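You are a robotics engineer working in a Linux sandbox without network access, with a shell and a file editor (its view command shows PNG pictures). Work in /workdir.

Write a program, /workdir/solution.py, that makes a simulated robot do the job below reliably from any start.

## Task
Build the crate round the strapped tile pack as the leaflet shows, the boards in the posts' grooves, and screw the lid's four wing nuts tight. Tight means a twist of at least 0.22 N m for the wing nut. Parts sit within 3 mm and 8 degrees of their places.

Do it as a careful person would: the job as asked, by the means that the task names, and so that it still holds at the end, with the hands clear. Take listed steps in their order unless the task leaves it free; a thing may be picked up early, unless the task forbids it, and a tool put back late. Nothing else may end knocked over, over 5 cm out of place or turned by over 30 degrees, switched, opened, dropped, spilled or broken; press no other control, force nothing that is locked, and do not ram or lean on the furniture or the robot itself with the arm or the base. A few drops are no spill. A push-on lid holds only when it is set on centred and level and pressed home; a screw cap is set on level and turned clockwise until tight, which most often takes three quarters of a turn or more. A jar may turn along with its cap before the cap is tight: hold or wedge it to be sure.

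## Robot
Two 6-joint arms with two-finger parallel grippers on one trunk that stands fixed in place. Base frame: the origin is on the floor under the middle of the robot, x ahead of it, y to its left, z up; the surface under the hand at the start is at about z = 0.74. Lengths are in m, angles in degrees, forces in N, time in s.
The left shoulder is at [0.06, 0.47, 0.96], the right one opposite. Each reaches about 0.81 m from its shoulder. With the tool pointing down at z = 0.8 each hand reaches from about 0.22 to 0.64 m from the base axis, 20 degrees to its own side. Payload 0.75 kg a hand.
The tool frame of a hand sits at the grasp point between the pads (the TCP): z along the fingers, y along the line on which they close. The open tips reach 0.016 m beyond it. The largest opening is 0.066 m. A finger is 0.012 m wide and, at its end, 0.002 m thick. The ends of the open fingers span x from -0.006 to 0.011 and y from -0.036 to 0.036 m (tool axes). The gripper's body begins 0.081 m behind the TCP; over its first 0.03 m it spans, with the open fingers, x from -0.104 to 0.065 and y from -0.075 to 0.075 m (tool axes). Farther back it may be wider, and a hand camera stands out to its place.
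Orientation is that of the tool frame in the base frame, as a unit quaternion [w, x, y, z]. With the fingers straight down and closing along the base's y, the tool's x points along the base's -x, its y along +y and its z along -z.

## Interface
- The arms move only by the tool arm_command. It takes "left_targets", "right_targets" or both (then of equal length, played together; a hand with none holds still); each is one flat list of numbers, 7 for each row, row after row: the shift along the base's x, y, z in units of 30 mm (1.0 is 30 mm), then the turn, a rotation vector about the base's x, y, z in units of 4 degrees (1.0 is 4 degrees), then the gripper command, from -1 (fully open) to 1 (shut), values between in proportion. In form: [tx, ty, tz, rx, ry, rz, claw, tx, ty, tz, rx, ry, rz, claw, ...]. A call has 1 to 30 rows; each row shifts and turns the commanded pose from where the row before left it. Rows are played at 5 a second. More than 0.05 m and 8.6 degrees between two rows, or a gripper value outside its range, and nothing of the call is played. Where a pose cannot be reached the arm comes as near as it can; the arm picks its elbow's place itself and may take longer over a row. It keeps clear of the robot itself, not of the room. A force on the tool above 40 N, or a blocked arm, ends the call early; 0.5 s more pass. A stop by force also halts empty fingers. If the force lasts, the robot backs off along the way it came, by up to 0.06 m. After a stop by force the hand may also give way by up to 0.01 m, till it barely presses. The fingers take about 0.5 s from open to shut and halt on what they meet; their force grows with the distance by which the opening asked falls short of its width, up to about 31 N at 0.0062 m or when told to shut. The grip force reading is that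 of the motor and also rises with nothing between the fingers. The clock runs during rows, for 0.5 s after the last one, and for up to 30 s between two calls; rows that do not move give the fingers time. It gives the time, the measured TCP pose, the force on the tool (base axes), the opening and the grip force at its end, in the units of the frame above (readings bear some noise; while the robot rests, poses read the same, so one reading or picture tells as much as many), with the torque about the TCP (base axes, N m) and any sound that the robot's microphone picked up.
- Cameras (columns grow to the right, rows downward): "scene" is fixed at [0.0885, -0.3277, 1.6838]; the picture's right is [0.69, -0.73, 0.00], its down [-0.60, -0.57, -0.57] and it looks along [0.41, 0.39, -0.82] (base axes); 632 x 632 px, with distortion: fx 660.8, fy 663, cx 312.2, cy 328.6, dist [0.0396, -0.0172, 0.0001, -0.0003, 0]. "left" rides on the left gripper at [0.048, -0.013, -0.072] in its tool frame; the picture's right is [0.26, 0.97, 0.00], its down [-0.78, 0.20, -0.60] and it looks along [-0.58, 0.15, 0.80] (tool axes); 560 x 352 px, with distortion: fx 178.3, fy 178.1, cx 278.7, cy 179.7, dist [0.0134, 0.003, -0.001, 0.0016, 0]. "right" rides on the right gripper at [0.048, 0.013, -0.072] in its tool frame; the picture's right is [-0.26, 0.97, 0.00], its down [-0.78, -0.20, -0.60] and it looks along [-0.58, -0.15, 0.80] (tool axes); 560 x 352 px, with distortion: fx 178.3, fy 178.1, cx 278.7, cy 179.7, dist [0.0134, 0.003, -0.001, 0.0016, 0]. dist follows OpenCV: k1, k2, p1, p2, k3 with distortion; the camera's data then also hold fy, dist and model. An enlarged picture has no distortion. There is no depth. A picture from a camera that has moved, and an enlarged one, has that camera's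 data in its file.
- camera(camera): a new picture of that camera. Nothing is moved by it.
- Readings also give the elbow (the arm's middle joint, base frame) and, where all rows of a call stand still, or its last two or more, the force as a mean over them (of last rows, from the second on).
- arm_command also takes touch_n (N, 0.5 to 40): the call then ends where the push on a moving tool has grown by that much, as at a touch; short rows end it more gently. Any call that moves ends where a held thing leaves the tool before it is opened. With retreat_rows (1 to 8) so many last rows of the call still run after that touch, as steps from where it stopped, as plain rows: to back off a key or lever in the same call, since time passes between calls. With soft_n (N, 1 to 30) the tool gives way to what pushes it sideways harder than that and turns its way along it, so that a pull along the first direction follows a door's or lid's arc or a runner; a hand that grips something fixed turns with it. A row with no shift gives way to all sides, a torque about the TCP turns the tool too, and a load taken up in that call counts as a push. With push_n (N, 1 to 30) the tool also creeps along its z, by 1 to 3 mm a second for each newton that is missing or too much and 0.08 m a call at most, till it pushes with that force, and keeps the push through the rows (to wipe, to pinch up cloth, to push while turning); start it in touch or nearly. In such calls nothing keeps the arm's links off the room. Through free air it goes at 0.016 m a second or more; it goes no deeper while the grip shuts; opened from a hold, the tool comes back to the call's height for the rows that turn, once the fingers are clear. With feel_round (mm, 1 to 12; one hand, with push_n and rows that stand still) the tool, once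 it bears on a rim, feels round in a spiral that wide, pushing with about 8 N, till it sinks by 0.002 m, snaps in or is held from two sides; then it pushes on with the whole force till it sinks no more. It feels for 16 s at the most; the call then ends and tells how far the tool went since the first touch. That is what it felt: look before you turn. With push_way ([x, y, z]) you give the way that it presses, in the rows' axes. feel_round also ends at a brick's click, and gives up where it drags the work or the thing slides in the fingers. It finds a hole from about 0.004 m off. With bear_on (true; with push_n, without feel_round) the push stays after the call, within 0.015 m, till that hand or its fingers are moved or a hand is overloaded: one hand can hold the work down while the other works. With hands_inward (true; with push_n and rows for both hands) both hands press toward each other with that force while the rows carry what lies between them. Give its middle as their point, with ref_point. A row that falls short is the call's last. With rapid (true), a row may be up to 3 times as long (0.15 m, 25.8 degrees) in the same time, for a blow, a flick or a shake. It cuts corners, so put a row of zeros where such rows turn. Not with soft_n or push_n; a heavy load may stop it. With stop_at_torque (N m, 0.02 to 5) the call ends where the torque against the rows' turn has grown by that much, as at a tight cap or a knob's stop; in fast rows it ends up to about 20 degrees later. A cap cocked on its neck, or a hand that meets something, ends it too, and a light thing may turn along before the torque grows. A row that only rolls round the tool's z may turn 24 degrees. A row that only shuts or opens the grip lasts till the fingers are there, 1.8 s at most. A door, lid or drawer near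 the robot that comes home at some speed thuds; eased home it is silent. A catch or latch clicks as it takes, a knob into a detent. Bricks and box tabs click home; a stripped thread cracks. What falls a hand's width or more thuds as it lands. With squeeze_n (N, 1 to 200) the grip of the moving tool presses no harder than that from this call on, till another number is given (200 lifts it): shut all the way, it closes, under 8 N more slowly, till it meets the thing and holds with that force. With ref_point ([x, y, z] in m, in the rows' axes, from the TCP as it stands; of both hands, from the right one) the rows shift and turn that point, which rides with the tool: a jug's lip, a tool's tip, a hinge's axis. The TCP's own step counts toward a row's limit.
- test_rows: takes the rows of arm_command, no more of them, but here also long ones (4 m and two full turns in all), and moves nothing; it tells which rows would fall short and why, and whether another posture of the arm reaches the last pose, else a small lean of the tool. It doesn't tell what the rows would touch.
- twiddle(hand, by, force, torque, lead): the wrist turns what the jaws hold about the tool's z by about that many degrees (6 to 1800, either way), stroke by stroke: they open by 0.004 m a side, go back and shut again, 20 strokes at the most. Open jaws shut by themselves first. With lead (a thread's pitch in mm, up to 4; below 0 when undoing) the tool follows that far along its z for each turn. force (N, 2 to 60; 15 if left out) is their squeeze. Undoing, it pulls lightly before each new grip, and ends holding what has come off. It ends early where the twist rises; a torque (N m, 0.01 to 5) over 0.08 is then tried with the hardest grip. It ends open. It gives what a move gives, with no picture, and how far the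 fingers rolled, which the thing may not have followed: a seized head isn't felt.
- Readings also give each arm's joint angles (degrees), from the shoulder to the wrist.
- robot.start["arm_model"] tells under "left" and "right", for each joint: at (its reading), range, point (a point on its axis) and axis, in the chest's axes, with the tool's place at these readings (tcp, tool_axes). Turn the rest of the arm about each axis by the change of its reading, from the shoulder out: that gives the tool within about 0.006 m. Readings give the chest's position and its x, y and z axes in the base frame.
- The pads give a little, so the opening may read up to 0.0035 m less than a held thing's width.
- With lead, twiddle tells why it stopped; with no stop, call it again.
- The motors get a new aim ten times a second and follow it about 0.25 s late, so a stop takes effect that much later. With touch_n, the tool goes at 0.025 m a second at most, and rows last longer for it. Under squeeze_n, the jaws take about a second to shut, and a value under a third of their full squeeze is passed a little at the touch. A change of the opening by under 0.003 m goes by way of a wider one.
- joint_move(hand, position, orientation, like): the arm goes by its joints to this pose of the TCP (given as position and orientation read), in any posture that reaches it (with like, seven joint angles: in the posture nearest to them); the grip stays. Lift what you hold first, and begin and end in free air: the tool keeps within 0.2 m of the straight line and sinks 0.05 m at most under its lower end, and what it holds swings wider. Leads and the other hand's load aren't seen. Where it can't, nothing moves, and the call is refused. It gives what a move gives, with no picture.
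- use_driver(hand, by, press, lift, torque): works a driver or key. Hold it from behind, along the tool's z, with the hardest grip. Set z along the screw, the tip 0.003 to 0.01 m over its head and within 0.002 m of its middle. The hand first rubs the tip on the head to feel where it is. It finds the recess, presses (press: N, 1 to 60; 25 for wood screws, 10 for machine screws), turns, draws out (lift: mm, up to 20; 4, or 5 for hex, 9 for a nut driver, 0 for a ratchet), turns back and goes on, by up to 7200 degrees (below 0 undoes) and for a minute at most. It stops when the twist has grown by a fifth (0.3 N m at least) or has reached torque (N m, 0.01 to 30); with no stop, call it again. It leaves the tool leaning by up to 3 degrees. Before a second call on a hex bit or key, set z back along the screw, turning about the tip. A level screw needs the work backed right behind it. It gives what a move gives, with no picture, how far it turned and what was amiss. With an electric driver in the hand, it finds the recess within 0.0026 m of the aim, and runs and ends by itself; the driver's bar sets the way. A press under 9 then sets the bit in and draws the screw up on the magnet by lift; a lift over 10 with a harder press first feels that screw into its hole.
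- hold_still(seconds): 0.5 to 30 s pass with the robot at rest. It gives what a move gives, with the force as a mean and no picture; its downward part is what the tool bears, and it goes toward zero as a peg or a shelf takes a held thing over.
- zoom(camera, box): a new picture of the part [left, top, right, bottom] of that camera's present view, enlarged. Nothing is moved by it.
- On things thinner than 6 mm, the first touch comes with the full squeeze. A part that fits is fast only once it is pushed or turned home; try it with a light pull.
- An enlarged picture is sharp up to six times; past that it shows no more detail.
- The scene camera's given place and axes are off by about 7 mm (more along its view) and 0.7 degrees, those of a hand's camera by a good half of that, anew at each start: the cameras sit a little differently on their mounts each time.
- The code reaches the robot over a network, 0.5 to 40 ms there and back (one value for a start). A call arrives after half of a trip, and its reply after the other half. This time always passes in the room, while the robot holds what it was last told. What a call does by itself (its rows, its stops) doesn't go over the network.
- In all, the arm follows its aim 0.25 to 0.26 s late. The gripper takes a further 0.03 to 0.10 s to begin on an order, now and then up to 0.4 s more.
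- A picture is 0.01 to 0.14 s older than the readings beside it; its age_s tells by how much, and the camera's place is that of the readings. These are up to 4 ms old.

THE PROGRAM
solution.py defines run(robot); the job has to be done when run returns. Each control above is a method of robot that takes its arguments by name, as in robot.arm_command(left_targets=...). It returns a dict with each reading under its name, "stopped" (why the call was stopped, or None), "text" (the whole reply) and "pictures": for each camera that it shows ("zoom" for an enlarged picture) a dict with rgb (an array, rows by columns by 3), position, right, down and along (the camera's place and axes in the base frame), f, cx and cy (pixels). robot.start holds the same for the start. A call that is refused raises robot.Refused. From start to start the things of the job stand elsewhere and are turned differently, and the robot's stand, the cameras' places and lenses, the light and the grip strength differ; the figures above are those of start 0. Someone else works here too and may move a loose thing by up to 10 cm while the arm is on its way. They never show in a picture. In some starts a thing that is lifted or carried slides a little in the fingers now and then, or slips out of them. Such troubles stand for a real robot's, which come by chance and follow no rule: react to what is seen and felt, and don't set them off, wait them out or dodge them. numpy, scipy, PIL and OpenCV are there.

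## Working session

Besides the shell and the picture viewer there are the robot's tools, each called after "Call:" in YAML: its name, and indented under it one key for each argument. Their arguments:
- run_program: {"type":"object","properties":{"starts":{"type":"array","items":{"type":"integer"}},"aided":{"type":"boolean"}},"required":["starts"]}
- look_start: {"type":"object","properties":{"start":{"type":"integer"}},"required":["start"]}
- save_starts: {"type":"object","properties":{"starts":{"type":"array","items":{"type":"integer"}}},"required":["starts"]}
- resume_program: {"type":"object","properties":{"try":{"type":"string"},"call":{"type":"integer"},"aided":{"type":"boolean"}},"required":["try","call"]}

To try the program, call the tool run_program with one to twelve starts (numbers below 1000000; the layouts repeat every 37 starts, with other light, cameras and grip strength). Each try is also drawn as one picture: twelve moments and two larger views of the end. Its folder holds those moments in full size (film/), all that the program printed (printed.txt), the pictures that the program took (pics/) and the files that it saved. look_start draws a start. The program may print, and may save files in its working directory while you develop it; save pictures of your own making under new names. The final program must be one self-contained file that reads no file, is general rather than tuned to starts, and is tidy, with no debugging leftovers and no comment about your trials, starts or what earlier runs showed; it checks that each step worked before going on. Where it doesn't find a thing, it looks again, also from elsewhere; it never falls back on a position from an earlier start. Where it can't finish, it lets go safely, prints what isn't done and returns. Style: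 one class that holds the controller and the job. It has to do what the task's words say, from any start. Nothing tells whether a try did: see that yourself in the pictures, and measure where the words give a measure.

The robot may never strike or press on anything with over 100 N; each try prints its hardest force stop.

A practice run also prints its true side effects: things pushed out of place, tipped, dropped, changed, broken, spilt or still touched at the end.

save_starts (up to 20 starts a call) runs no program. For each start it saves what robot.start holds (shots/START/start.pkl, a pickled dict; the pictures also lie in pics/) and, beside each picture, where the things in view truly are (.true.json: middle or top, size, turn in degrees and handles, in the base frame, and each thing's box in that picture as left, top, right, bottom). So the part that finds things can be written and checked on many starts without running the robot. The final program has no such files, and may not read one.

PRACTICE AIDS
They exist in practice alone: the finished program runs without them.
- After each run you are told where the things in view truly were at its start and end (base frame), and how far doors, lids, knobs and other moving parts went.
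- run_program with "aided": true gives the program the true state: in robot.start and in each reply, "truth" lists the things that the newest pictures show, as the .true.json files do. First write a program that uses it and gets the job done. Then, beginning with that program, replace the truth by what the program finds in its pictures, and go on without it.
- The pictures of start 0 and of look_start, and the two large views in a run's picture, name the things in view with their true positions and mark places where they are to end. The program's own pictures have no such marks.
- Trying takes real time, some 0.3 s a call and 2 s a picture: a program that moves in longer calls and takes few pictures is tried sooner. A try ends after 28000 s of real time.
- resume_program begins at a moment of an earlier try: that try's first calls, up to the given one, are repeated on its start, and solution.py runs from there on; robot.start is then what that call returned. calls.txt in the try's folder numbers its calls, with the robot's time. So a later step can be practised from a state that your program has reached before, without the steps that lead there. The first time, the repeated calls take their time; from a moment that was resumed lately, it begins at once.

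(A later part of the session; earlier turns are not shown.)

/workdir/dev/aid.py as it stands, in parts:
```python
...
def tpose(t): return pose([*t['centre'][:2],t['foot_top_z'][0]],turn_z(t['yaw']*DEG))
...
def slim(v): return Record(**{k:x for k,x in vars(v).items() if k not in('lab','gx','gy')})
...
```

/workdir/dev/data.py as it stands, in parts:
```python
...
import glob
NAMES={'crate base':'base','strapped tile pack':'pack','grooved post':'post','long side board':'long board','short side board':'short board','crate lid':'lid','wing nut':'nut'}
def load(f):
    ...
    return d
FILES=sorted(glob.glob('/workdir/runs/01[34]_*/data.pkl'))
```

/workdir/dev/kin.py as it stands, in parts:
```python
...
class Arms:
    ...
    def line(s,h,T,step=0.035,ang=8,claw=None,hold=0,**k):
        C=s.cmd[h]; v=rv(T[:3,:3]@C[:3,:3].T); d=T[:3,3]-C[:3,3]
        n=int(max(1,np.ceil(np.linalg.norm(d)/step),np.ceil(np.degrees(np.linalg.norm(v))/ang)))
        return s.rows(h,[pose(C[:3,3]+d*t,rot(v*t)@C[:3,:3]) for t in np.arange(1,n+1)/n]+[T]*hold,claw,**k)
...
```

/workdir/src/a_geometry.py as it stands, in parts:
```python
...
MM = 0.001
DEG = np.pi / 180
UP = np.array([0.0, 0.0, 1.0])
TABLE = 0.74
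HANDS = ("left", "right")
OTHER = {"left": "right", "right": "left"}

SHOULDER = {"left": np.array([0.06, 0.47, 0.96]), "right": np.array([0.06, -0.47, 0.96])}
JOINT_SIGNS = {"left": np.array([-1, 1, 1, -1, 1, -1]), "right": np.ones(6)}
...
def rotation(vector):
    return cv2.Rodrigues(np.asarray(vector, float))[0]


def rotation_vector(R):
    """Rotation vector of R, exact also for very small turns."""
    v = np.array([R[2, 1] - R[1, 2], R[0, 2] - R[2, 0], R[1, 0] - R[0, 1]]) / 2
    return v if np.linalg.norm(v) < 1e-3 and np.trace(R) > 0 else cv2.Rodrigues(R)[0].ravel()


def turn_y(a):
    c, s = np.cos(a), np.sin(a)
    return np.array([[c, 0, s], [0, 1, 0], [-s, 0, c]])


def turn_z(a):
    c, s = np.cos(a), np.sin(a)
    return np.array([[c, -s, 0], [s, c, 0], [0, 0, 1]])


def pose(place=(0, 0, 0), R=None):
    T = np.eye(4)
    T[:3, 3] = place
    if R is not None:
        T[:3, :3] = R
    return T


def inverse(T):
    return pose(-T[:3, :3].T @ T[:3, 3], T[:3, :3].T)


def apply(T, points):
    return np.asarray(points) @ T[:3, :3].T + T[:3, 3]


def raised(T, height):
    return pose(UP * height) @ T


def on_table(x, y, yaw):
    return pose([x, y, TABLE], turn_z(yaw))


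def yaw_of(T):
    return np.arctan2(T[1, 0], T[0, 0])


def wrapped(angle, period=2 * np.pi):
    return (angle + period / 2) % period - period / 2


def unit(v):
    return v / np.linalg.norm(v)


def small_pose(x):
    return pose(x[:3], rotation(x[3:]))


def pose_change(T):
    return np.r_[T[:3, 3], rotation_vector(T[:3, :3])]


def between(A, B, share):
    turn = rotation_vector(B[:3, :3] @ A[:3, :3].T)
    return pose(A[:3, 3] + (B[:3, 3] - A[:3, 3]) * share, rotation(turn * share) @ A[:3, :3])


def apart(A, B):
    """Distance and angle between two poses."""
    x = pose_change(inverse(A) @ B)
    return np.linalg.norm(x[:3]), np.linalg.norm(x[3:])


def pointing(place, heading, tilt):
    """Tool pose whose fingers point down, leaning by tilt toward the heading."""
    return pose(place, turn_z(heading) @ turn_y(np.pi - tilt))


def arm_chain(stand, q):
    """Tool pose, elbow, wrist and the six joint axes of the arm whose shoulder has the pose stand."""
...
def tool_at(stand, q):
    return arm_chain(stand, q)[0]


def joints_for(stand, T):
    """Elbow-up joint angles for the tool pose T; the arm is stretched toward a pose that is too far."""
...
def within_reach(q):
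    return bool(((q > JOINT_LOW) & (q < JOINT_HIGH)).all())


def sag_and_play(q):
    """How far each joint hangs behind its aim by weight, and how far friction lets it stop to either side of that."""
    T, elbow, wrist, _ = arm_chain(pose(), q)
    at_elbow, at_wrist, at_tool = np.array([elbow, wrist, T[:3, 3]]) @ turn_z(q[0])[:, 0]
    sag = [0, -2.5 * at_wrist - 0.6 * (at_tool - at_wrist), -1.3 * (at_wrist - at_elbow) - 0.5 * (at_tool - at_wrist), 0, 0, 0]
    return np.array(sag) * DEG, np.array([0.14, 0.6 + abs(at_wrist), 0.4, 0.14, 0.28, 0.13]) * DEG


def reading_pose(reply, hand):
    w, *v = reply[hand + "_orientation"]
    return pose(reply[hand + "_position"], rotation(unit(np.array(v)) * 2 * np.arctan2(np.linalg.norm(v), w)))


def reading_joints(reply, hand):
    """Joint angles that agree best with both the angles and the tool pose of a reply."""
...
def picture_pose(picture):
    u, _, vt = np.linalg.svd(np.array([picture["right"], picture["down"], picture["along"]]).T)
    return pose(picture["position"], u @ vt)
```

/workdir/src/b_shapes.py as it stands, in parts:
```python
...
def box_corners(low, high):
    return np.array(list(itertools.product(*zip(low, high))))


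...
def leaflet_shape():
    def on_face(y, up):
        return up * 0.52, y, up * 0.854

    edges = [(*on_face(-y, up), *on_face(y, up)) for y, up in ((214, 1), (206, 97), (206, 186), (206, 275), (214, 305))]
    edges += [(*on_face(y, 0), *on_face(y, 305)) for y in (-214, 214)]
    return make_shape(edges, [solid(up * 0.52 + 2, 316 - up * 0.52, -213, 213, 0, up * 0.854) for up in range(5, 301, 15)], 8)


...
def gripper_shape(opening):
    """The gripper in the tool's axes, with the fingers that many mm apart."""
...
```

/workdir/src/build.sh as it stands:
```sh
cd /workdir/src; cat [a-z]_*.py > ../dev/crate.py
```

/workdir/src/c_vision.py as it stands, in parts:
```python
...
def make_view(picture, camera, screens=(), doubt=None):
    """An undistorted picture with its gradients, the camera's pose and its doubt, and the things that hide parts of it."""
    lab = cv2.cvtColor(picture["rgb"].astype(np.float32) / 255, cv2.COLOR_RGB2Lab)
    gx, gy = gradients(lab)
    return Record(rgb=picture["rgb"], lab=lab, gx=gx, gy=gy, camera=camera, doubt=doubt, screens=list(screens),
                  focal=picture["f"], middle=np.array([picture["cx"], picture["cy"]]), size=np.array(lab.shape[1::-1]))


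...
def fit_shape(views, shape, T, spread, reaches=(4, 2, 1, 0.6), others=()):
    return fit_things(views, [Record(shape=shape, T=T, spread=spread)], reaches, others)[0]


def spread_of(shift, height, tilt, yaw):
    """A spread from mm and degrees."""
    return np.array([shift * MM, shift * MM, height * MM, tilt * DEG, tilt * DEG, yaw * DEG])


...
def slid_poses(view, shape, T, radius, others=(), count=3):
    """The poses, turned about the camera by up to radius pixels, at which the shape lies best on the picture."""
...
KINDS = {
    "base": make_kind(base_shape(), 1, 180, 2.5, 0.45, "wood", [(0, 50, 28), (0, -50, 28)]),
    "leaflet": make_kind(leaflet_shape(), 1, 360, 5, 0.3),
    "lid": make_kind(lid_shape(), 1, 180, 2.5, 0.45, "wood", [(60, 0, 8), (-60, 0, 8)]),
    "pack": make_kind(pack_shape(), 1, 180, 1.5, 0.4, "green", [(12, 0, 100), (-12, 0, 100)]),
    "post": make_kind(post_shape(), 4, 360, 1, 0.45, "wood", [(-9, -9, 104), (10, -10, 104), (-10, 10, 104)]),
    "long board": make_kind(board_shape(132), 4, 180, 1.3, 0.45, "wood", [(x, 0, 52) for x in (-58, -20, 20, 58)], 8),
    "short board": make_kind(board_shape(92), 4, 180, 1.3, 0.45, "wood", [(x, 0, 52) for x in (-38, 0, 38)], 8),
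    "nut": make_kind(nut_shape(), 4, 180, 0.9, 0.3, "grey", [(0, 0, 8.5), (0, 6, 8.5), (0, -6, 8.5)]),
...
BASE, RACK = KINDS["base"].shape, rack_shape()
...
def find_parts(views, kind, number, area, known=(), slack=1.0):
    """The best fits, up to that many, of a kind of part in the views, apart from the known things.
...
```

View /workdir/dev/a.png

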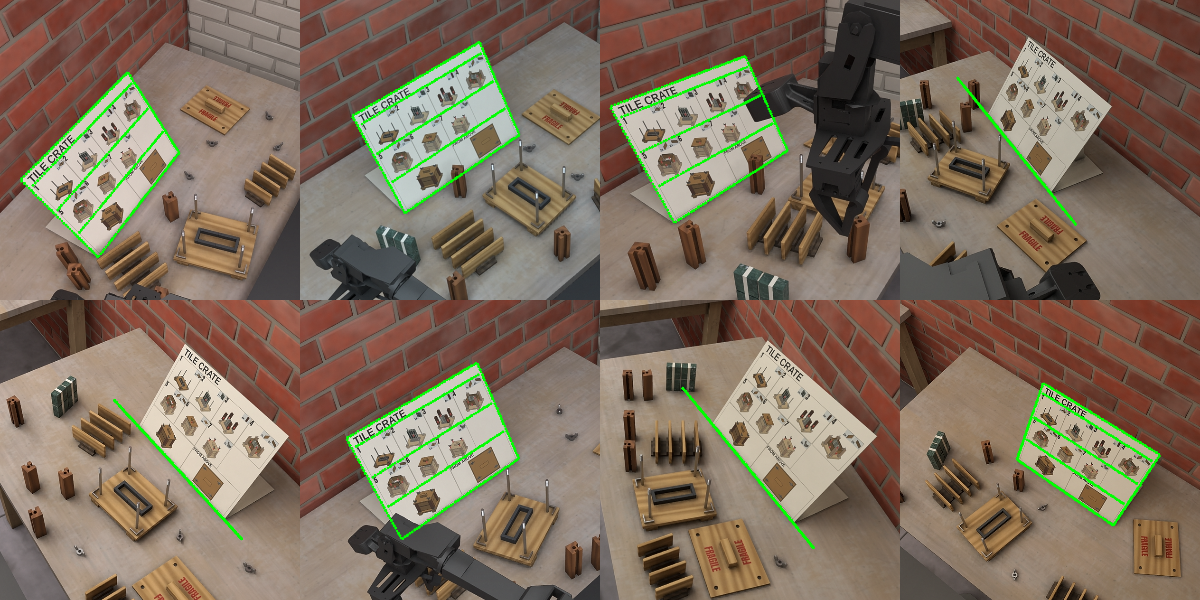

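```bash
cd /workdir/src; python - <<'EOF'
s=open('b_shapes.py').read()
s=s.replace("((214, 1), (206, 97), (206, 186), (206, 275), (214, 305))","((211, 1), (203, 96), (203, 184), (203, 271), (211, 301))").replace("*on_face(y, 305)) for y in (-214, 214)","*on_face(y, 301)) for y in (-211, 211)").replace("316 - up * 0.52, -213, 213, 0, up * 0.854) for up in range(5, 301, 15)","313 - up * 0.52, -210, 210, 0, up * 0.854) for up in range(10, 299, 16)")
open('b_shapes.py','w').write(s)
s=open('c_vision.py').read()
s=s.replace("leaflet_shape(), 1, 360, 5, 0.3)","leaflet_shape(), 1, 60, 5, 0.35)")
open('c_vision.py','w').write(s)
EOF
rm d_control.py
cat > d_room.py <<'EOF'


# ---------------------------------------------------------------- room to move, holds and seats

MAP_CORNER, MAP_SIZE = np.array([0.0, -0.9]), (1100, 1800)
TIGHT, ROOMY, WIDE = (2, 1.5), (6, 2), (16, 18)
HAND_BALLS = np.array([(0, -30, -20), (0, 30, -20), (0, -50, -85), (0, 50, -85), (40, 0, -85), (-85, 0, -118),
                       (-10, 0, -130), (-10, 0, -190)]) * MM
PAD = np.array([2, 0, 8]) * MM


def height_map(things, margins):
    """The height of what stands on each square millimetre of the table, grown sideways and upward by the margins."""
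    heights, pieces = np.full(MAP_SIZE, TABLE, np.float32), []
    for thing in things:
        pieces += [(apply(thing.T, box_corners(box[:3], box[3:])), margins[0]) for box in thing.shape.solids]
        pieces += [(apply(thing.T, [(x, y, z1)] * 2), margins[0] + r / MM) for x, y, _, z1, r in thing.shape.rods]
    for corners, margin in sorted(pieces, key=lambda piece: piece[0][:, 2].max()):
        hull = cv2.convexHull(np.round((corners[:, :2] - MAP_CORNER) / MM).astype(np.int32)[:, ::-1].copy())
        cv2.fillConvexPoly(heights, hull, float(corners[:, 2].max()))
        cv2.polylines(heights, [hull], True, float(corners[:, 2].max()), int(2 * margin))
    return heights + margins[1] * MM


def rise_to_clear(heights, points):
    """How far the points have to rise to be above the map; less than zero where they are."""
    cells = np.clip(np.round((points[:, :2] - MAP_CORNER) / MM).astype(int), 0, np.array(MAP_SIZE) - 1)
    return float((heights[cells[:, 0], cells[:, 1]] - points[:, 2]).max())


def arm_points(stand, q, gap, load=None):
    """Points on the gripper, on the underside of the forearm, and on a load that is given in the tool's axes."""
    T, elbow, wrist, axes = arm_chain(stand, q)
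    forearm = np.linspace(wrist, elbow, 12)[:, None] + np.outer([-0.03, 0, 0.03], axes[1]) - 0.04 * UP
    points = gripper_shape(round(gap / MM)).points
    return np.vstack([apply(T, points if load is None else np.vstack([points, load])), forearm.reshape(-1, 3)])


def arm_balls(stand, q):
    """Middles of balls, 4 cm in radius, that cover an arm from the elbow on."""
    T, elbow, wrist, _ = arm_chain(stand, q)
    return np.vstack([apply(T, HAND_BALLS), np.linspace(wrist, elbow, 6)])


def room_between(balls, others):
    return np.linalg.norm(balls[:, None] - others, axis=2).min() - 0.08


def make_holds(places, headings, width, opening, steepest=60):
    """Ways to hold a part: the tool's pose in the part's axes, leaning about the line on which the fingers close."""
    return [Record(G=pointing(np.array(place) * MM, heading * DEG, tilt * DEG) @ pose(-PAD), width=width * MM,
                   opening=opening * MM, cost=abs(tilt) / 30 + (tilt / 45) ** 2 + abs(place[0]) / 25 + 0.3 * (tilt < 0))
            for place in places for heading in headings for tilt in range(-steepest, steepest + 1, 10)]


HOLDS = {
    "pack": make_holds([(0, 0, 82)], (0, 180), 23.5, 42),
    "post": make_holds([(0, 0, 87)], (0, 90, 180, 270), 30, 46),
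    "long board": make_holds([(x, 0, 41) for x in (-40, -20, 0, 20, 40)], (0, 180), 8, 21),
    "short board": make_holds([(x, 0, 41) for x in (-24, -12, 0, 12, 24)], (0, 180), 8, 21),
    "lid": make_holds([(0, 0, 22)], (0, 180), 21.6, 40),
    "nut": make_holds([(0, 0, 13)], (90, 270), 38, 52),
}


def make_seat(kind, place, yaws, mouth, fall=0):
    """A part's place in the crate: its poses, the height at which it begins to be guided, and how far it may slide alone."""
    return Record(kind=kind, poses=[pose(np.array(place) * MM, turn_z(yaw * DEG)) for yaw in yaws],
                  mouth=mouth * MM, fall=fall * MM)


CORNERS = [(-75, -55), (75, -55), (75, 55), (-75, 55)]
STEPS = [
    ("the tile pack", [make_seat("pack", (0, 0, 28), (0, 180), 44)]),
    ("the posts", [make_seat("post", (*corner, 28), [90 * k], 151) for k, corner in enumerate(CORNERS)]),
    *((name, [make_seat("short board", (x, 0, z), (90, 270), 132, 55) for x in (-75, 75)]
       + [make_seat("long board", (0, y, z), (0, 180), 132, 55) for y in (-55, 55)])
      for name, z in (("the lower boards", 28), ("the upper boards", 80))),
    ("the lid", [make_seat("lid", (0, 0, 132), (0, 180), 151)]),
    ("the wing nuts", [make_seat("nut", (*corner, 140), range(0, 360, 15), 151) for corner in CORNERS]),
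]
EOF
cat > e_control.py <<'EOF'


# ---------------------------------------------------------------- the controller and the job

class CrateBuilder:
    """Controls the two arms and builds the crate. Poses are true ones in the base frame, unless named as read.

    A step that goes wrong raises RuntimeError; the job then looks again and takes the step anew.
    """

    def __init__(self, robot):
        self.robot = robot
        self.arms = []
        for hand in HANDS:
            read = reading_pose(robot.start, hand)
            mount = inverse(read) @ picture_pose(robot.start["pictures"][hand])
            self.arms.append(Record(hand=hand, side=np.sign(SHOULDER[hand][1]), stand=pose(SHOULDER[hand]),
                                    offsets=np.zeros(6), stated_mount=mount, mount=mount, aim=read, aim_known=False,
                                    trim=np.zeros(6), claw=-1.0, held=None, grip=None, hold=None))
        self.arms[0].other, self.arms[1].other = self.arms[::-1]
        self.sightings = []
        self.crate = None
        self.seated = []
        self.loose = []
        self.fixtures = []
        self.note(robot.start)

    # ------------------------------------------------------------ readings and plain motion

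    def note(self, reply):
        """Takes in the readings of a reply."""
        for arm in self.arms:
            arm.read = reading_joints(reply, arm.hand)
            arm.gap = reply[arm.hand + "_finger_gap"]
        return reply

    @staticmethod
    def joints(arm):
        return arm.read + arm.offsets

    def tool(self, arm):
        return tool_at(arm.stand, self.joints(arm))

    def send(self, moves, **options):
        """Plays lists of aims, in read poses, for one or both arms, and returns why the robot stopped, if it did."""
        arms = [arm for arm, _ in moves]
        last, steps = [arm.aim for arm in arms], []
        for k in range(max(len(aims) for _, aims in moves)):
            goals = [aims[min(k, len(aims) - 1)] for _, aims in moves]
            distance, angle = np.max([apart(a, b) for a, b in zip(last, goals)], axis=0)
            parts = int(max(distance / 0.049, angle / (8.4 * DEG))) + 1
            steps += [[between(a, b, (i + 1) / parts) for a, b in zip(last, goals)] for i in range(parts)]
            last = goals
        for first in range(0, len(steps), 30):
            targets = {arm.hand + "_targets": [] for arm in arms}
            for step in steps[first:first + 30]:
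                for arm, T in zip(arms, step):
                    turn = rotation_vector(T[:3, :3] @ arm.aim[:3, :3].T)
                    targets[arm.hand + "_targets"] += np.r_[(T - arm.aim)[:3, 3] / 0.03, turn / (4 * DEG), arm.claw].tolist()
                    arm.aim = T
            stopped = self.note(self.robot.arm_command(**targets, **options))["stopped"]
            if stopped:
                self.trace("stopped", stopped)
                for arm in arms:
                    arm.aim, arm.aim_known = self.aim_for(arm, self.joints(arm), 0), False
                return stopped
        return None

    @staticmethod
    def aim_for(arm, q, ways):
        """The aim that brings the joints to q when each comes there the given way."""
        sag, play = sag_and_play(q)
        return tool_at(pose(SHOULDER[arm.hand]), q - arm.offsets + arm.trim + sag + ways * play)

    def renew_aim(self, arm):
        """Sets the robot's aim outright, in free air, so that it is known again."""
        aim = self.aim_for(arm, self.joints(arm), 0)
        turn = rotation_vector(aim[:3, :3])
        half = np.linalg.norm(turn) / 2
        self.note(self.robot.joint_move(hand=arm.hand, position=aim[:3, 3].tolist(),
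                                        orientation=np.r_[np.cos(half), unit(turn) * np.sin(half)].tolist(),
                                        like=np.insert(arm.read * JOINT_SIGNS[arm.hand] / DEG, 2, 0).tolist()))
        arm.aim, arm.aim_known = aim, True

    def follow(self, *paths, learn=0.5, **options):
        """Moves arms along paths of joint angles, with the aim led ahead against friction."""
        moves = []
        for arm, path in paths:
            path = np.vstack([self.joints(arm), path])
            steps = np.diff(path, axis=0)
            ways = np.sign(steps) * (np.abs(steps).sum(0) > 0.05 * DEG)
            for k in range(1, len(ways)):
                ways[k] = np.where(ways[k] == 0, ways[k - 1], ways[k])
            moves.append((arm, [self.aim_for(arm, q, way) for q, way in zip(path, np.vstack([ways[:1], ways]))]))
        stopped = self.send(moves, **options)
        for arm, path in paths:
            if not stopped and arm.aim_known:
                arm.trim += learn * np.clip(path[-1] - self.joints(arm), -2 * DEG, 2 * DEG)
        return stopped

    def straight_path(self, arm, goal, step=0.025, start=None):
        start = self.tool(arm) if start is None else start
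        distance, angle = apart(start, goal)
        count = int(np.ceil(max(distance / step, angle / (6.5 * DEG), 1e-3)))
        return [joints_for(arm.stand, between(start, goal, (k + 1) / count)) for k in range(count)]

    @staticmethod
    def joint_path(arm, start, goal, step):
        poses = [tool_at(arm.stand, q) for q in np.linspace(start, goal, 9)]
        distance, angle = np.max([apart(a, b) for a, b in zip(poses, poses[1:])], axis=0) * 8
        return list(np.linspace(start, goal, int(np.ceil(max(distance, angle * 0.32) / step)) + 1)[1:])

    def sink(self, arm, depth, step=0.004, **options):
        """Lowers the aim by shifts alone, which keeps the joints' friction as it is."""
        count = int(np.ceil(abs(depth) / step + 1e-6))
        return self.send([(arm, [raised(arm.aim, -depth * (k + 1) / count) for k in range(count)])], **options)

    def lower_to(self, arm, height, point=(0, 0, 0)):
        """Sinks until the tool's point is at that height, or is held up."""
        for _ in range(3):
            depth = apply(self.tool(arm), point)[2] - height
            if depth < 0.8 * MM or self.sink(arm, depth * 0.9):
                break

    def come_over(self, arm, goal, point=(0, 0, 0), tolerance=0.6 * MM, tries=10):
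        """Comes down on the goal in free air, the same way each time, until the tool's point is on its plumb line."""
        target, top = apply(goal, point), raised(goal, 0.014)
        self.follow((arm, self.straight_path(arm, top) + self.straight_path(arm, raised(goal, 0.005), 0.004, top)))
        side = turn_z(self.joints(arm)[0])[:, 1]
        aim = arm.aim
        for _ in range(tries):
            if self.send([(arm, [pose((side * out + UP * up) * MM) @ aim for out, up in ((5, 11), (-1, 8), (-1, 4), (0, 0))])]):
                return False
            now = self.tool(arm)
            error, turn = target - apply(now, point), rotation_vector(goal[:3, :3] @ now[:3, :3].T)
            self.trace("over", error, turn)
            level = np.linalg.norm(turn) < 0.2 * DEG + 12 * tolerance
            if level and np.hypot(*error[:2]) < tolerance and abs(error[2]) < 2 * MM + tolerance:
                return True
            turned = pose(aim[:3, 3], rotation(turn * (not level) * 0.8) @ aim[:3, :3])
            aim = pose(error * [0.85, 0.85, 0.6] + apply(aim, point) - apply(turned, point)) @ turned
        return False

    def set_gap(self, arm, gap, **options):
        arm.claw = float(np.clip(1 - 2 * gap / 0.066, -1, 1))
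        return self.send([(arm, [arm.aim])], **options)

    # ------------------------------------------------------------ moving among the things on the table

    def things(self, *left_out):
        """All that is known to stand on the table, but for the given things and those in a hand."""
        built = [Record(shape=part.shape, T=self.crate @ part.seat) for part in self.seated]
        base = [] if self.crate is None else [Record(shape=BASE, T=self.crate)]
        gone = [*left_out, *(arm.held for arm in self.arms)]
        return base + built + self.fixtures + [part for part in self.loose if not any(part is other for other in gone)]

    @staticmethod
    def reach(arm, T):
        q = joints_for(arm.stand, T)
        return q if within_reach(q) else None

    @staticmethod
    def load_points(arm):
        return None if arm.held is None else apply(arm.grip, arm.held.shape.points)

    def lifted(self, arm, q, height):
        """Joint angles that have the tool that much higher: straight up while that is in reach, then by the shoulder."""
        T = tool_at(arm.stand, q)
        for straight in np.linspace(height, 0, 7):
            higher = self.reach(arm, raised(T, straight)) if straight else q.copy()
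            if higher is not None:
                higher[1] -= (height - straight) / max(np.hypot(*(T - arm.stand)[:2, 3]), 0.2)
                return higher

    def rise(self, arm):
        """Goes straight up until the hand and its load are well above all that stands near."""
        points = arm_points(arm.stand, self.joints(arm), arm.gap, self.load_points(arm))
        height = rise_to_clear(height_map(self.things(), WIDE), points)
        if height > 0:
            self.follow((arm, [self.lifted(arm, self.joints(arm), h) for h in np.linspace(0, height + 0.004, int(height / 0.012) + 3)[1:]]),
                        learn=0)

    def route(self, arm, end, heights):
        """Joint angles by way of which the arm gets to the end above the things and past the other arm, or None."""
        start, load = self.joints(arm), self.load_points(arm)
        others = arm_balls(arm.other.stand, self.joints(arm.other))
        ends = [arm_points(arm.stand, q, arm.gap, load) for q in (start, end)]
        allowed = max(0, *(rise_to_clear(heights, points) for points in ends)) + 3 * MM
        for level in (0, *np.arange(0.85, 1.1, 0.03)):
            corners = [start, *(self.lifted(arm, q, max(0, level - p[:, 2].min())) for q, p in zip((start, end), ends)), end]
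            path = [q for a, b in zip(corners, corners[1:]) for q in self.joint_path(arm, a, b, 0.014)]
            if all(rise_to_clear(heights, arm_points(arm.stand, q, arm.gap, load)) < allowed
                   and room_between(arm_balls(arm.stand, q), others) > 0.01 for q in path):
                return corners
        return None

    def travel(self, arm, goal):
        """Takes the tool to a goal in free air."""
        self.rise(arm)
        if not arm.aim_known:
            self.renew_aim(arm)
        end, heights = joints_for(arm.stand, goal), height_map(self.things(), WIDE)
        corners = self.route(arm, end, heights)
        if corners is None and not self.parked(arm.other):
            self.park(arm.other)
            corners = self.route(arm, end, heights)
        if corners is None:
            raise RuntimeError("no free way for the %s arm" % arm.hand)
        step = 0.04 if arm.held is None else 0.028
        legs = [self.joint_path(arm, a, b, step) for a, b in zip(corners, corners[1:])]
        path = [q for leg in legs if leg for q in leg + leg[-1:]]
        if path and self.follow((arm, path)):
            raise RuntimeError("the %s arm was stopped on its way" % arm.hand)

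    @staticmethod
    def parking_pose(arm):
        return pointing([0.3, 0.5 * arm.side, 1.08], 7 * DEG * arm.side, 0)

    def parked(self, arm):
        return apart(self.tool(arm), self.parking_pose(arm))[0] < 0.05

    def park(self, arm):
        if not self.parked(arm):
            self.travel(arm, self.parking_pose(arm))
EOF
cat > f_look.py <<'EOF'

    # ------------------------------------------------------------ cameras and calibration

    def camera(self, arm):
        return self.tool(arm) @ arm.mount

    def screens(self):
        """The grippers, which hide parts of every picture."""
        return [Record(shape=gripper_shape(round(arm.gap / MM)), T=self.tool(arm)) for arm in self.arms]

    def snap(self, arm, points, margin=0.01, most=4.0, doubt=None):
        """A picture that covers the points, enlarged up to so many times, from an arm's camera or else the scene camera."""
        name = arm.hand if arm else "scene"
        lens = self.robot.start["pictures"][name]
        camera = self.camera(arm) if arm else picture_pose(lens)
        size, local = np.array(lens["rgb"].shape[1::-1]), apply(inverse(camera), points)
        depth = np.maximum(local[:, 2:], 0.02)
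        low = np.clip(((local[:, :2] - margin) / depth).min(0) * lens["f"] + [lens["cx"], lens["cy"]], 0, size)
        high = np.clip(((local[:, :2] + margin) / depth).max(0) * lens["f"] + [lens["cx"], lens["cy"]], 0, size)
        half = size * np.clip(((high - low) / size).max(), 1 / most, 1) / 2
        middle = np.clip((low + high) / 2, half, size - half)
        box = [int(v) for v in np.round(np.r_[middle - half, middle + half])]
        return make_view(self.robot.zoom(camera=name, box=box)["pictures"]["zoom"], camera, self.screens(), doubt)

    @staticmethod
    def viewpoint(arm, eye, target, roll=0.0, off_axis=12 * DEG):
        """Tool pose that has the camera at the eye and the target in the part of its picture above the fingers."""
        way = unit(np.asarray(target, float) - eye)
        outward = np.asarray(eye)[:2] - arm.stand[:2, 3]
        level = turn_z(np.arctan2(outward[1], outward[0]) + np.pi / 2)[:, 0]
        side = unit(level - way * (level @ way))
        R = np.array([np.cross(side, way), side, way]).T @ turn_z(roll) @ turn_y(off_axis)
        return pose(eye - R @ arm.mount[:3, 3], R)

    def look_down(self, arm, place, radius, height=0.38, swing=0.0):
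        """A picture of a round patch of the table, from as nearly above it as the arm reaches, or from one side."""
        target = np.r_[place[:2], TABLE + 0.03]
        outward = unit((target - arm.stand[:3, 3]) * [1, 1, 0])
        for back in np.arange(0, 0.6, 0.02):
            eye = target + UP * height - back * outward + swing * np.cross(UP, outward)
            goal = self.viewpoint(arm, eye, target, off_axis=9 * DEG)
            q = self.reach(arm, goal)
            if q is not None and q[2] > 42 * DEG and abs(goal[1, 3]) < 0.56:
                self.travel(arm, goal)
                return self.snap(arm, target + radius * np.array([turn_z(k * np.pi / 4)[0] for k in range(8)]), 0)
        return None

    def scan_for_base(self):
        """Finds the base roughly, with the scene camera or else with those of the hands."""
        area, kind = np.array([[0.2, -0.35], [0.8, 0.35]]), KINDS["base"]
        fits = find_parts([self.snap(None, box_corners((0.17, -0.3, TABLE), (0.75, 0.3, 0.8)))], kind, 1, area, slack=3)
        for x, y, arm in itertools.product((0.48, 0.36, 0.6), (0.04, -0.08, 0.16), self.arms):
            if not fits:
                fits = find_parts([self.look_down(arm, (x, y), 0.24, 0.42)], kind, 1, area, slack=6)
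        if not fits:
            raise RuntimeError("the crate's base is not to be seen")
        self.crate = on_table(*fits[0].T[:2, 3], yaw_of(fits[0].T))

    def sight_base(self, arm, margin):
        """Finds the base in a picture of the hand's camera and keeps the sighting for the calibration."""
        view = self.snap(arm, apply(self.crate, BASE.corners), margin, 6)
        radius = int(view.focal * 1.5 * margin / np.linalg.norm((view.camera - self.crate)[:3, 3])) + 5
        fits = [fit_shape([view], BASE, T, spread_of(20, 20, 6, 6), (9, 5, 2.5, 1.2, 0.6))
                for T in slid_poses(view, BASE, self.crate, radius)]
        best = max(fits, key=lambda fit: fit.score, default=None)
        self.trace("sight", view, best)
        if best is None or best.score < 0.48 or best.count < 300:
            return False
        doubt = np.linalg.inv(best.information) * 4 + np.diag(spread_of(0.2, 0.2, 0.04, 0.04)) ** 2
        self.sightings.append(Record(arm=arm, read=arm.read, M=inverse(view.camera) @ best.T,
                                     weight=np.linalg.cholesky(np.linalg.inv(doubt)).T))
        return True

    def calibrate(self):
        """Fits each arm's joint offsets, camera mount and stand, and the base's place, to the sightings of the base.

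        Returns how far each sighting is from agreeing, in its own standard deviations.
        """
        middle = pose(BASE.centre)
        own_spread = np.r_[np.full(6, 2.5 * DEG), spread_of(3, 6, 0.35, 0.35), spread_of(3, 2, 0.35, 0.01)]
        spread = np.r_[own_spread, own_spread, 0.05, 0.05, 0.2]

        def settings(x, arm):
            own = x[:18] if arm is self.arms[0] else x[18:36]
            return own[:6], arm.stated_mount @ small_pose(own[6:12]), pose(SHOULDER[arm.hand]) @ small_pose(own[12:])

        def base_at(x):
            return self.crate @ pose([*x[36:38], 0], turn_z(x[38]))

        def misfit(x):
            errors, T = [], base_at(x) @ middle
            for sighting in self.sightings:
                offsets, mount, stand = settings(x, sighting.arm)
                seen = tool_at(stand, sighting.read + offsets) @ mount @ sighting.M @ middle
                errors.append(sighting.weight @ pose_change(inverse(seen) @ T))
            return np.array(errors)

        x = np.zeros(len(spread))
        for round_ in range(6):
            errors = misfit(x)
            trust = 1 / np.sqrt(1 + (errors ** 2).sum(1, keepdims=True) / 30) if round_ > 1 else 1
            J = np.array([((misfit(x + step) - errors) * trust).ravel() for step in np.eye(len(x)) * 1e-6]).T / 1e-6
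            x -= np.linalg.solve(J.T @ J + np.diag(spread ** -2), J.T @ (errors * trust).ravel() + x / spread ** 2)
        errors = np.linalg.norm(misfit(x), axis=1)
        for arm in self.arms:
            arm.offsets, arm.mount, arm.stand = settings(x, arm)
        self.crate = base_at(x)
        return errors

    def learn_arms(self):
        """Looks at the base from many postures of each arm, to learn where its camera and fingers truly are."""
        postures = [(0, 0.36, 1.17, 0), (-22, 0.3, 1.22, 35), (-20, 0.45, 1.1, 75), (0, 0.24, 1.08, 30), (22, 0.32, 1.2, -20),
                    (18, 0.44, 1.09, -70), (0, 0.41, 1.21, -45), (0, 0.46, 1.08, 5), (-28, 0.38, 1.08, -15), (26, 0.38, 1.07, 40)]
        self.sightings = []
        for arm in self.arms:
            found = 0
            for swing, radius, height, roll in postures:
                way = self.crate[:2, 3] - arm.stand[:2, 3]
                eye = np.r_[arm.stand[:2, 3] + radius * turn_z(arm.side * swing * DEG)[:2, :2] @ unit(way), height]
                goal = self.viewpoint(arm, eye, self.crate[:3, 3] + 0.05 * UP, arm.side * roll * DEG, 18 * DEG)
                if self.reach(arm, goal) is not None:
                    self.travel(arm, goal)
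                    if self.sight_base(arm, 0.05 if found < 2 else 0.02):
                        found += 1
                        errors = self.calibrate()
            self.park(arm)
            self.trace("calibrated", arm, found, errors)
            if found < 5 or np.sort(errors)[-2] > 8:
                raise RuntimeError("the %s arm's sightings of the base do not agree" % arm.hand)

    # ------------------------------------------------------------ finding the parts

    def missing(self, name):
        return KINDS[name].number - sum(part.kind == name for part in self.loose + self.seated)

    def take_stock(self, views, area=WORK_AREA):
        """Adds the parts that are missing and that the views show."""
        for name in HOLDS:
            if self.missing(name):
                for fit in find_parts(views, KINDS[name], self.missing(name), area, self.things()):
                    self.loose.append(Record(kind=name, shape=fit.shape, T=levelled(fit.T, KINDS[name].foot), score=fit.score))
                    if KINDS[name].foot:
                        self.fixtures.append(Record(shape=RACK, T=levelled(fit.T)))

    def survey(self):
        """Looks the table over until all parts are found."""
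        leaflet = find_parts([self.snap(None, box_corners((0.55, -0.35, TABLE), (1.0, 0.45, 1.0)))], KINDS["leaflet"], 1,
                             np.array([[0.45, -0.4], [1.0, 0.45]]), slack=3)
        self.fixtures = [Record(shape=fit.shape, T=levelled(fit.T)) for fit in leaflet]
        views = []
        for arm in self.arms:
            for x, y in ((0.3, 0.1), (0.5, 0.08), (0.68, 0.14), (0.7, 0.46), (0.5, 0.42), (0.3, 0.44)):
                views.append(self.look_down(arm, (x, y * arm.side), 0.15))
            self.park(arm)
        self.trace("survey", views)
        self.take_stock(views)

    def trace(self, *what):
        pass
EOF
python - <<'EOF'
s=open('a_geometry.py').read()
s=s.replace('OTHER = {"left": "right", "right": "left"}\n','WORK_AREA = np.array([[0.15, -0.7], [0.88, 0.78]])\n')
s=s.replace('''def wrapped(''','''def levelled(T, foot=0.0):
    """The pose set upright, that high above the table."""
    return raised(on_table(*T[:2, 3], yaw_of(T)), foot)


def wrapped(''')
open('a_geometry.py','w').write(s)
EOF
sh build.sh; cd ..; cat > dev/exp.py <<'EOF'
from aid import *
NAMES={'crate base':'base','strapped tile pack':'pack','grooved post':'post','long side board':'long board','short side board':'short board','crate lid':'lid','wing nut':'nut'}
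def report(c,truth):
    for t in truth:
        k=NAMES[t['name']]; T=tpose(t); c2=[p.T for p in c.loose if p.kind==k] if k!='base' else [c.crate]
        if not c2: print(k,'NONE'); continue
        P=min(c2,key=lambda P:apart(P,T)[0]); e=(P-T)[:2,3]/MM; a=wrapped(yaw_of(P)-yaw_of(T),KINDS[k].period)/DEG
        if np.hypot(*e)>9 or abs(a)>3 or k=='base': print(k,'err',e,'%.1f'%a)
    print('missing',{k:c.missing(k) for k in HOLDS if c.missing(k)},'fixtures',len(c.fixtures),'least',{k:round(float(min([p.score for p in c.loose if p.kind==k],default=0)),2) for k in HOLDS})
EOF
cat > solution.py <<'EOF'
import sys; sys.path.insert(0,'/workdir/dev')
from exp import *
class Dev(CrateBuilder):
    out={}; sc=[]
    def trace(c,tag,*a):
        if tag=='sight': c.sc.append(round(float(a[1].score),2) if a[1] else 0)
        if tag=='calibrated': print(a[0].hand,a[1],'err max %.1f'%a[2].max(),c.sc); c.sc=[]
        if tag=='survey': c.out['survey']=[slim(v) for v in a[0]]
        if tag=='stopped': print(a)
def run(robot):
    c=Dev(robot)
    for arm in c.arms: c.park(arm)
    c.scan_for_base(); c.learn_arms(); t=time.process_time(); c.survey(); print('cpu %.0f'%(time.process_time()-t))
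    report(c,robot.start['truth'])
    c.out.update(truth=robot.start['truth'],base=c.crate,loose=c.loose,fixtures=c.fixtures,arms=c.arms)
    pickle.dump(c.out,open('data.pkl','wb'))
EOF
```

```text
(no output)
```

Call:
run_program:
  starts: [25,10]
  aided: true

```text
start 25: the program ran to its end; ended at 113 s after 74 calls; force stops 0; side effects: none; picture: runs/015_start25/film.png
truly, at the start (base frame, m): crate base middle [0.496, 0.108, 0.815], turned -174.0 degrees; strapped tile pack middle [0.448, 0.48, 0.79], turned 8.0 degrees; grooved post middle [0.366, 0.257, 0.792], turned -32.0 degrees; grooved post middle [0.695, 0.184, 0.792], turned 20.0 degrees; grooved post middle [0.648, 0.46, 0.792], turned 174.0 degrees; grooved post middle [0.682, 0.555, 0.792], turned 115.0 degrees; long side board middle [0.465, 0.284, 0.774], turned -78.0 degrees; long side board middle [0.504, 0.292, 0.774], turned -78.0 degrees; long side board middle [0.543, 0.301, 0.774], turned -78.0 degrees; long side board middle [0.582, 0.309, 0.774], turned -78.0 degrees; short side board middle [0.467, -0.256, 0.774], turned -8.0 degrees; short side board middle [0.473, -0.216, 0.774], turned -8.0 degrees; short side board middle [0.478, -0.176, 0.774], turned -8.0 degrees; short side board middle [0.484, -0.137, 0.774], turned -8.0 degrees; crate lid middle [0.634, -0.161, 0.756], turned 82.0 degrees; wing nut middle [0.355, -0.032, 0.75], turned -59.0 degrees
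truly, at the end (base frame, m): crate base middle [0.496, 0.108, 0.815], turned -174.0 degrees; strapped tile pack middle [0.448, 0.48, 0.79], turned 8.0 degrees; grooved post middle [0.366, 0.257, 0.792], turned -32.0 degrees; grooved post middle [0.695, 0.184, 0.792], turned 20.0 degrees; grooved post middle [0.648, 0.46, 0.792], turned 174.0 degrees; grooved post middle [0.682, 0.555, 0.792], turned 115.0 degrees; long side board middle [0.465, 0.284, 0.774], turned -78.0 degrees; long side board middle [0.504, 0.292, 0.774], turned -78.0 degrees; long side board middle [0.543, 0.301, 0.774], turned -78.0 degrees; long side board middle [0.582, 0.309, 0.774], turned -78.0 degrees; short side board middle [0.467, -0.256, 0.774], turned -8.0 degrees; short side board middle [0.473, -0.216, 0.774], turned -8.0 degrees; short side board middle [0.478, -0.176, 0.774], turned -8.0 degrees; short side board middle [0.484, -0.137, 0.774], turned -8.0 degrees; crate lid middle [0.634, -0.161, 0.756], turned 82.0 degrees; wing nut middle [0.355, -0.032, 0.75], turned -59.0 degrees
left 10 err max 2.7 [0.58, 0.61, 0.63, 0.63, 0.66, 0.6, 0.62, 0.61, 0.62, 0.62]
right 10 err max 3.2 [0.6, 0.6, 0.61, 0.61, 0.65, 0.64, 0.59, 0.61, 0.59, 0.63]
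cpu 26
base err [-0.69  3.92] 1.0
missing {} fixtures 9 least {'pack': 0.54, 'post': 0.58, 'long board': 0.51, 'short board': 0.45, 'lid': 0.7, 'nut': 0.36}

start 10: the program ran to its end; ended at 117 s after 74 calls; force stops 0; side effects: none; picture: runs/015_start10/film.png
truly, at the start (base frame, m): crate base middle [0.288, -0.018, 0.815], turned 84.0 degrees; strapped tile pack middle [0.513, 0.381, 0.79], turned 6.0 degrees; grooved post middle [0.309, 0.151, 0.792], turned -102.0 degrees; grooved post middle [0.337, 0.266, 0.792], turned -144.0 degrees; grooved post middle [0.558, 0.097, 0.792], turned -120.0 degrees; grooved post middle [0.255, 0.135, 0.792], turned 94.0 degrees; long side board middle [0.424, 0.242, 0.774], turned -70.0 degrees; long side board middle [0.462, 0.256, 0.774], turned -70.0 degrees; long side board middle [0.499, 0.269, 0.774], turned -70.0 degrees; long side board middle [0.537, 0.282, 0.774], turned -70.0 degrees; short side board middle [0.361, -0.321, 0.774], turned 12.0 degrees; short side board middle [0.352, -0.282, 0.774], turned 12.0 degrees; short side board middle [0.344, -0.243, 0.774], turned 12.0 degrees; short side board middle [0.335, -0.204, 0.774], turned 12.0 degrees; crate lid middle [0.476, -0.036, 0.756], turned 92.0 degrees; wing nut middle [0.483, -0.3, 0.75], turned 30.0 degrees
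truly, at the end (base frame, m): crate base middle [0.288, -0.018, 0.815], turned 84.0 degrees; strapped tile pack middle [0.513, 0.381, 0.79], turned 6.0 degrees; grooved post middle [0.309, 0.151, 0.792], turned -102.0 degrees; grooved post middle [0.337, 0.266, 0.792], turned -144.0 degrees; grooved post middle [0.558, 0.097, 0.792], turned -120.0 degrees; grooved post middle [0.255, 0.135, 0.792], turned 94.0 degrees; long side board middle [0.424, 0.242, 0.774], turned -70.0 degrees; long side board middle [0.462, 0.256, 0.774], turned -70.0 degrees; long side board middle [0.499, 0.269, 0.774], turned -70.0 degrees; long side board middle [0.537, 0.282, 0.774], turned -70.0 degrees; short side board middle [0.361, -0.321, 0.774], turned 12.0 degrees; short side board middle [0.352, -0.282, 0.774], turned 12.0 degrees; short side board middle [0.344, -0.243, 0.774], turned 12.0 degrees; short side board middle [0.335, -0.204, 0.774], turned 12.0 degrees; crate lid middle [0.476, -0.036, 0.756], turned 92.0 degrees; wing nut middle [0.483, -0.3, 0.75], turned 30.0 degrees
left 10 err max 2.2 [0.62, 0.6, 0.65, 0.64, 0.7, 0.66, 0.68, 0.63, 0.58, 0.64]
right 10 err max 2.3 [0.69, 0.67, 0.7, 0.76, 0.79, 0.77, 0.72, 0.62, 0.63, 0.79]
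cpu 26
base err [ 1.62 -0.47] 0.5
long board err [76.82 26.44] 0.0
long board err [38.82 12.44] 0.0
missing {'long board': 2} fixtures 7 least {'pack': 0.6, 'post': 0.66, 'long board': 0.65, 'short board': 0.49, 'lid': 0.74, 'nut': 0.43}
```

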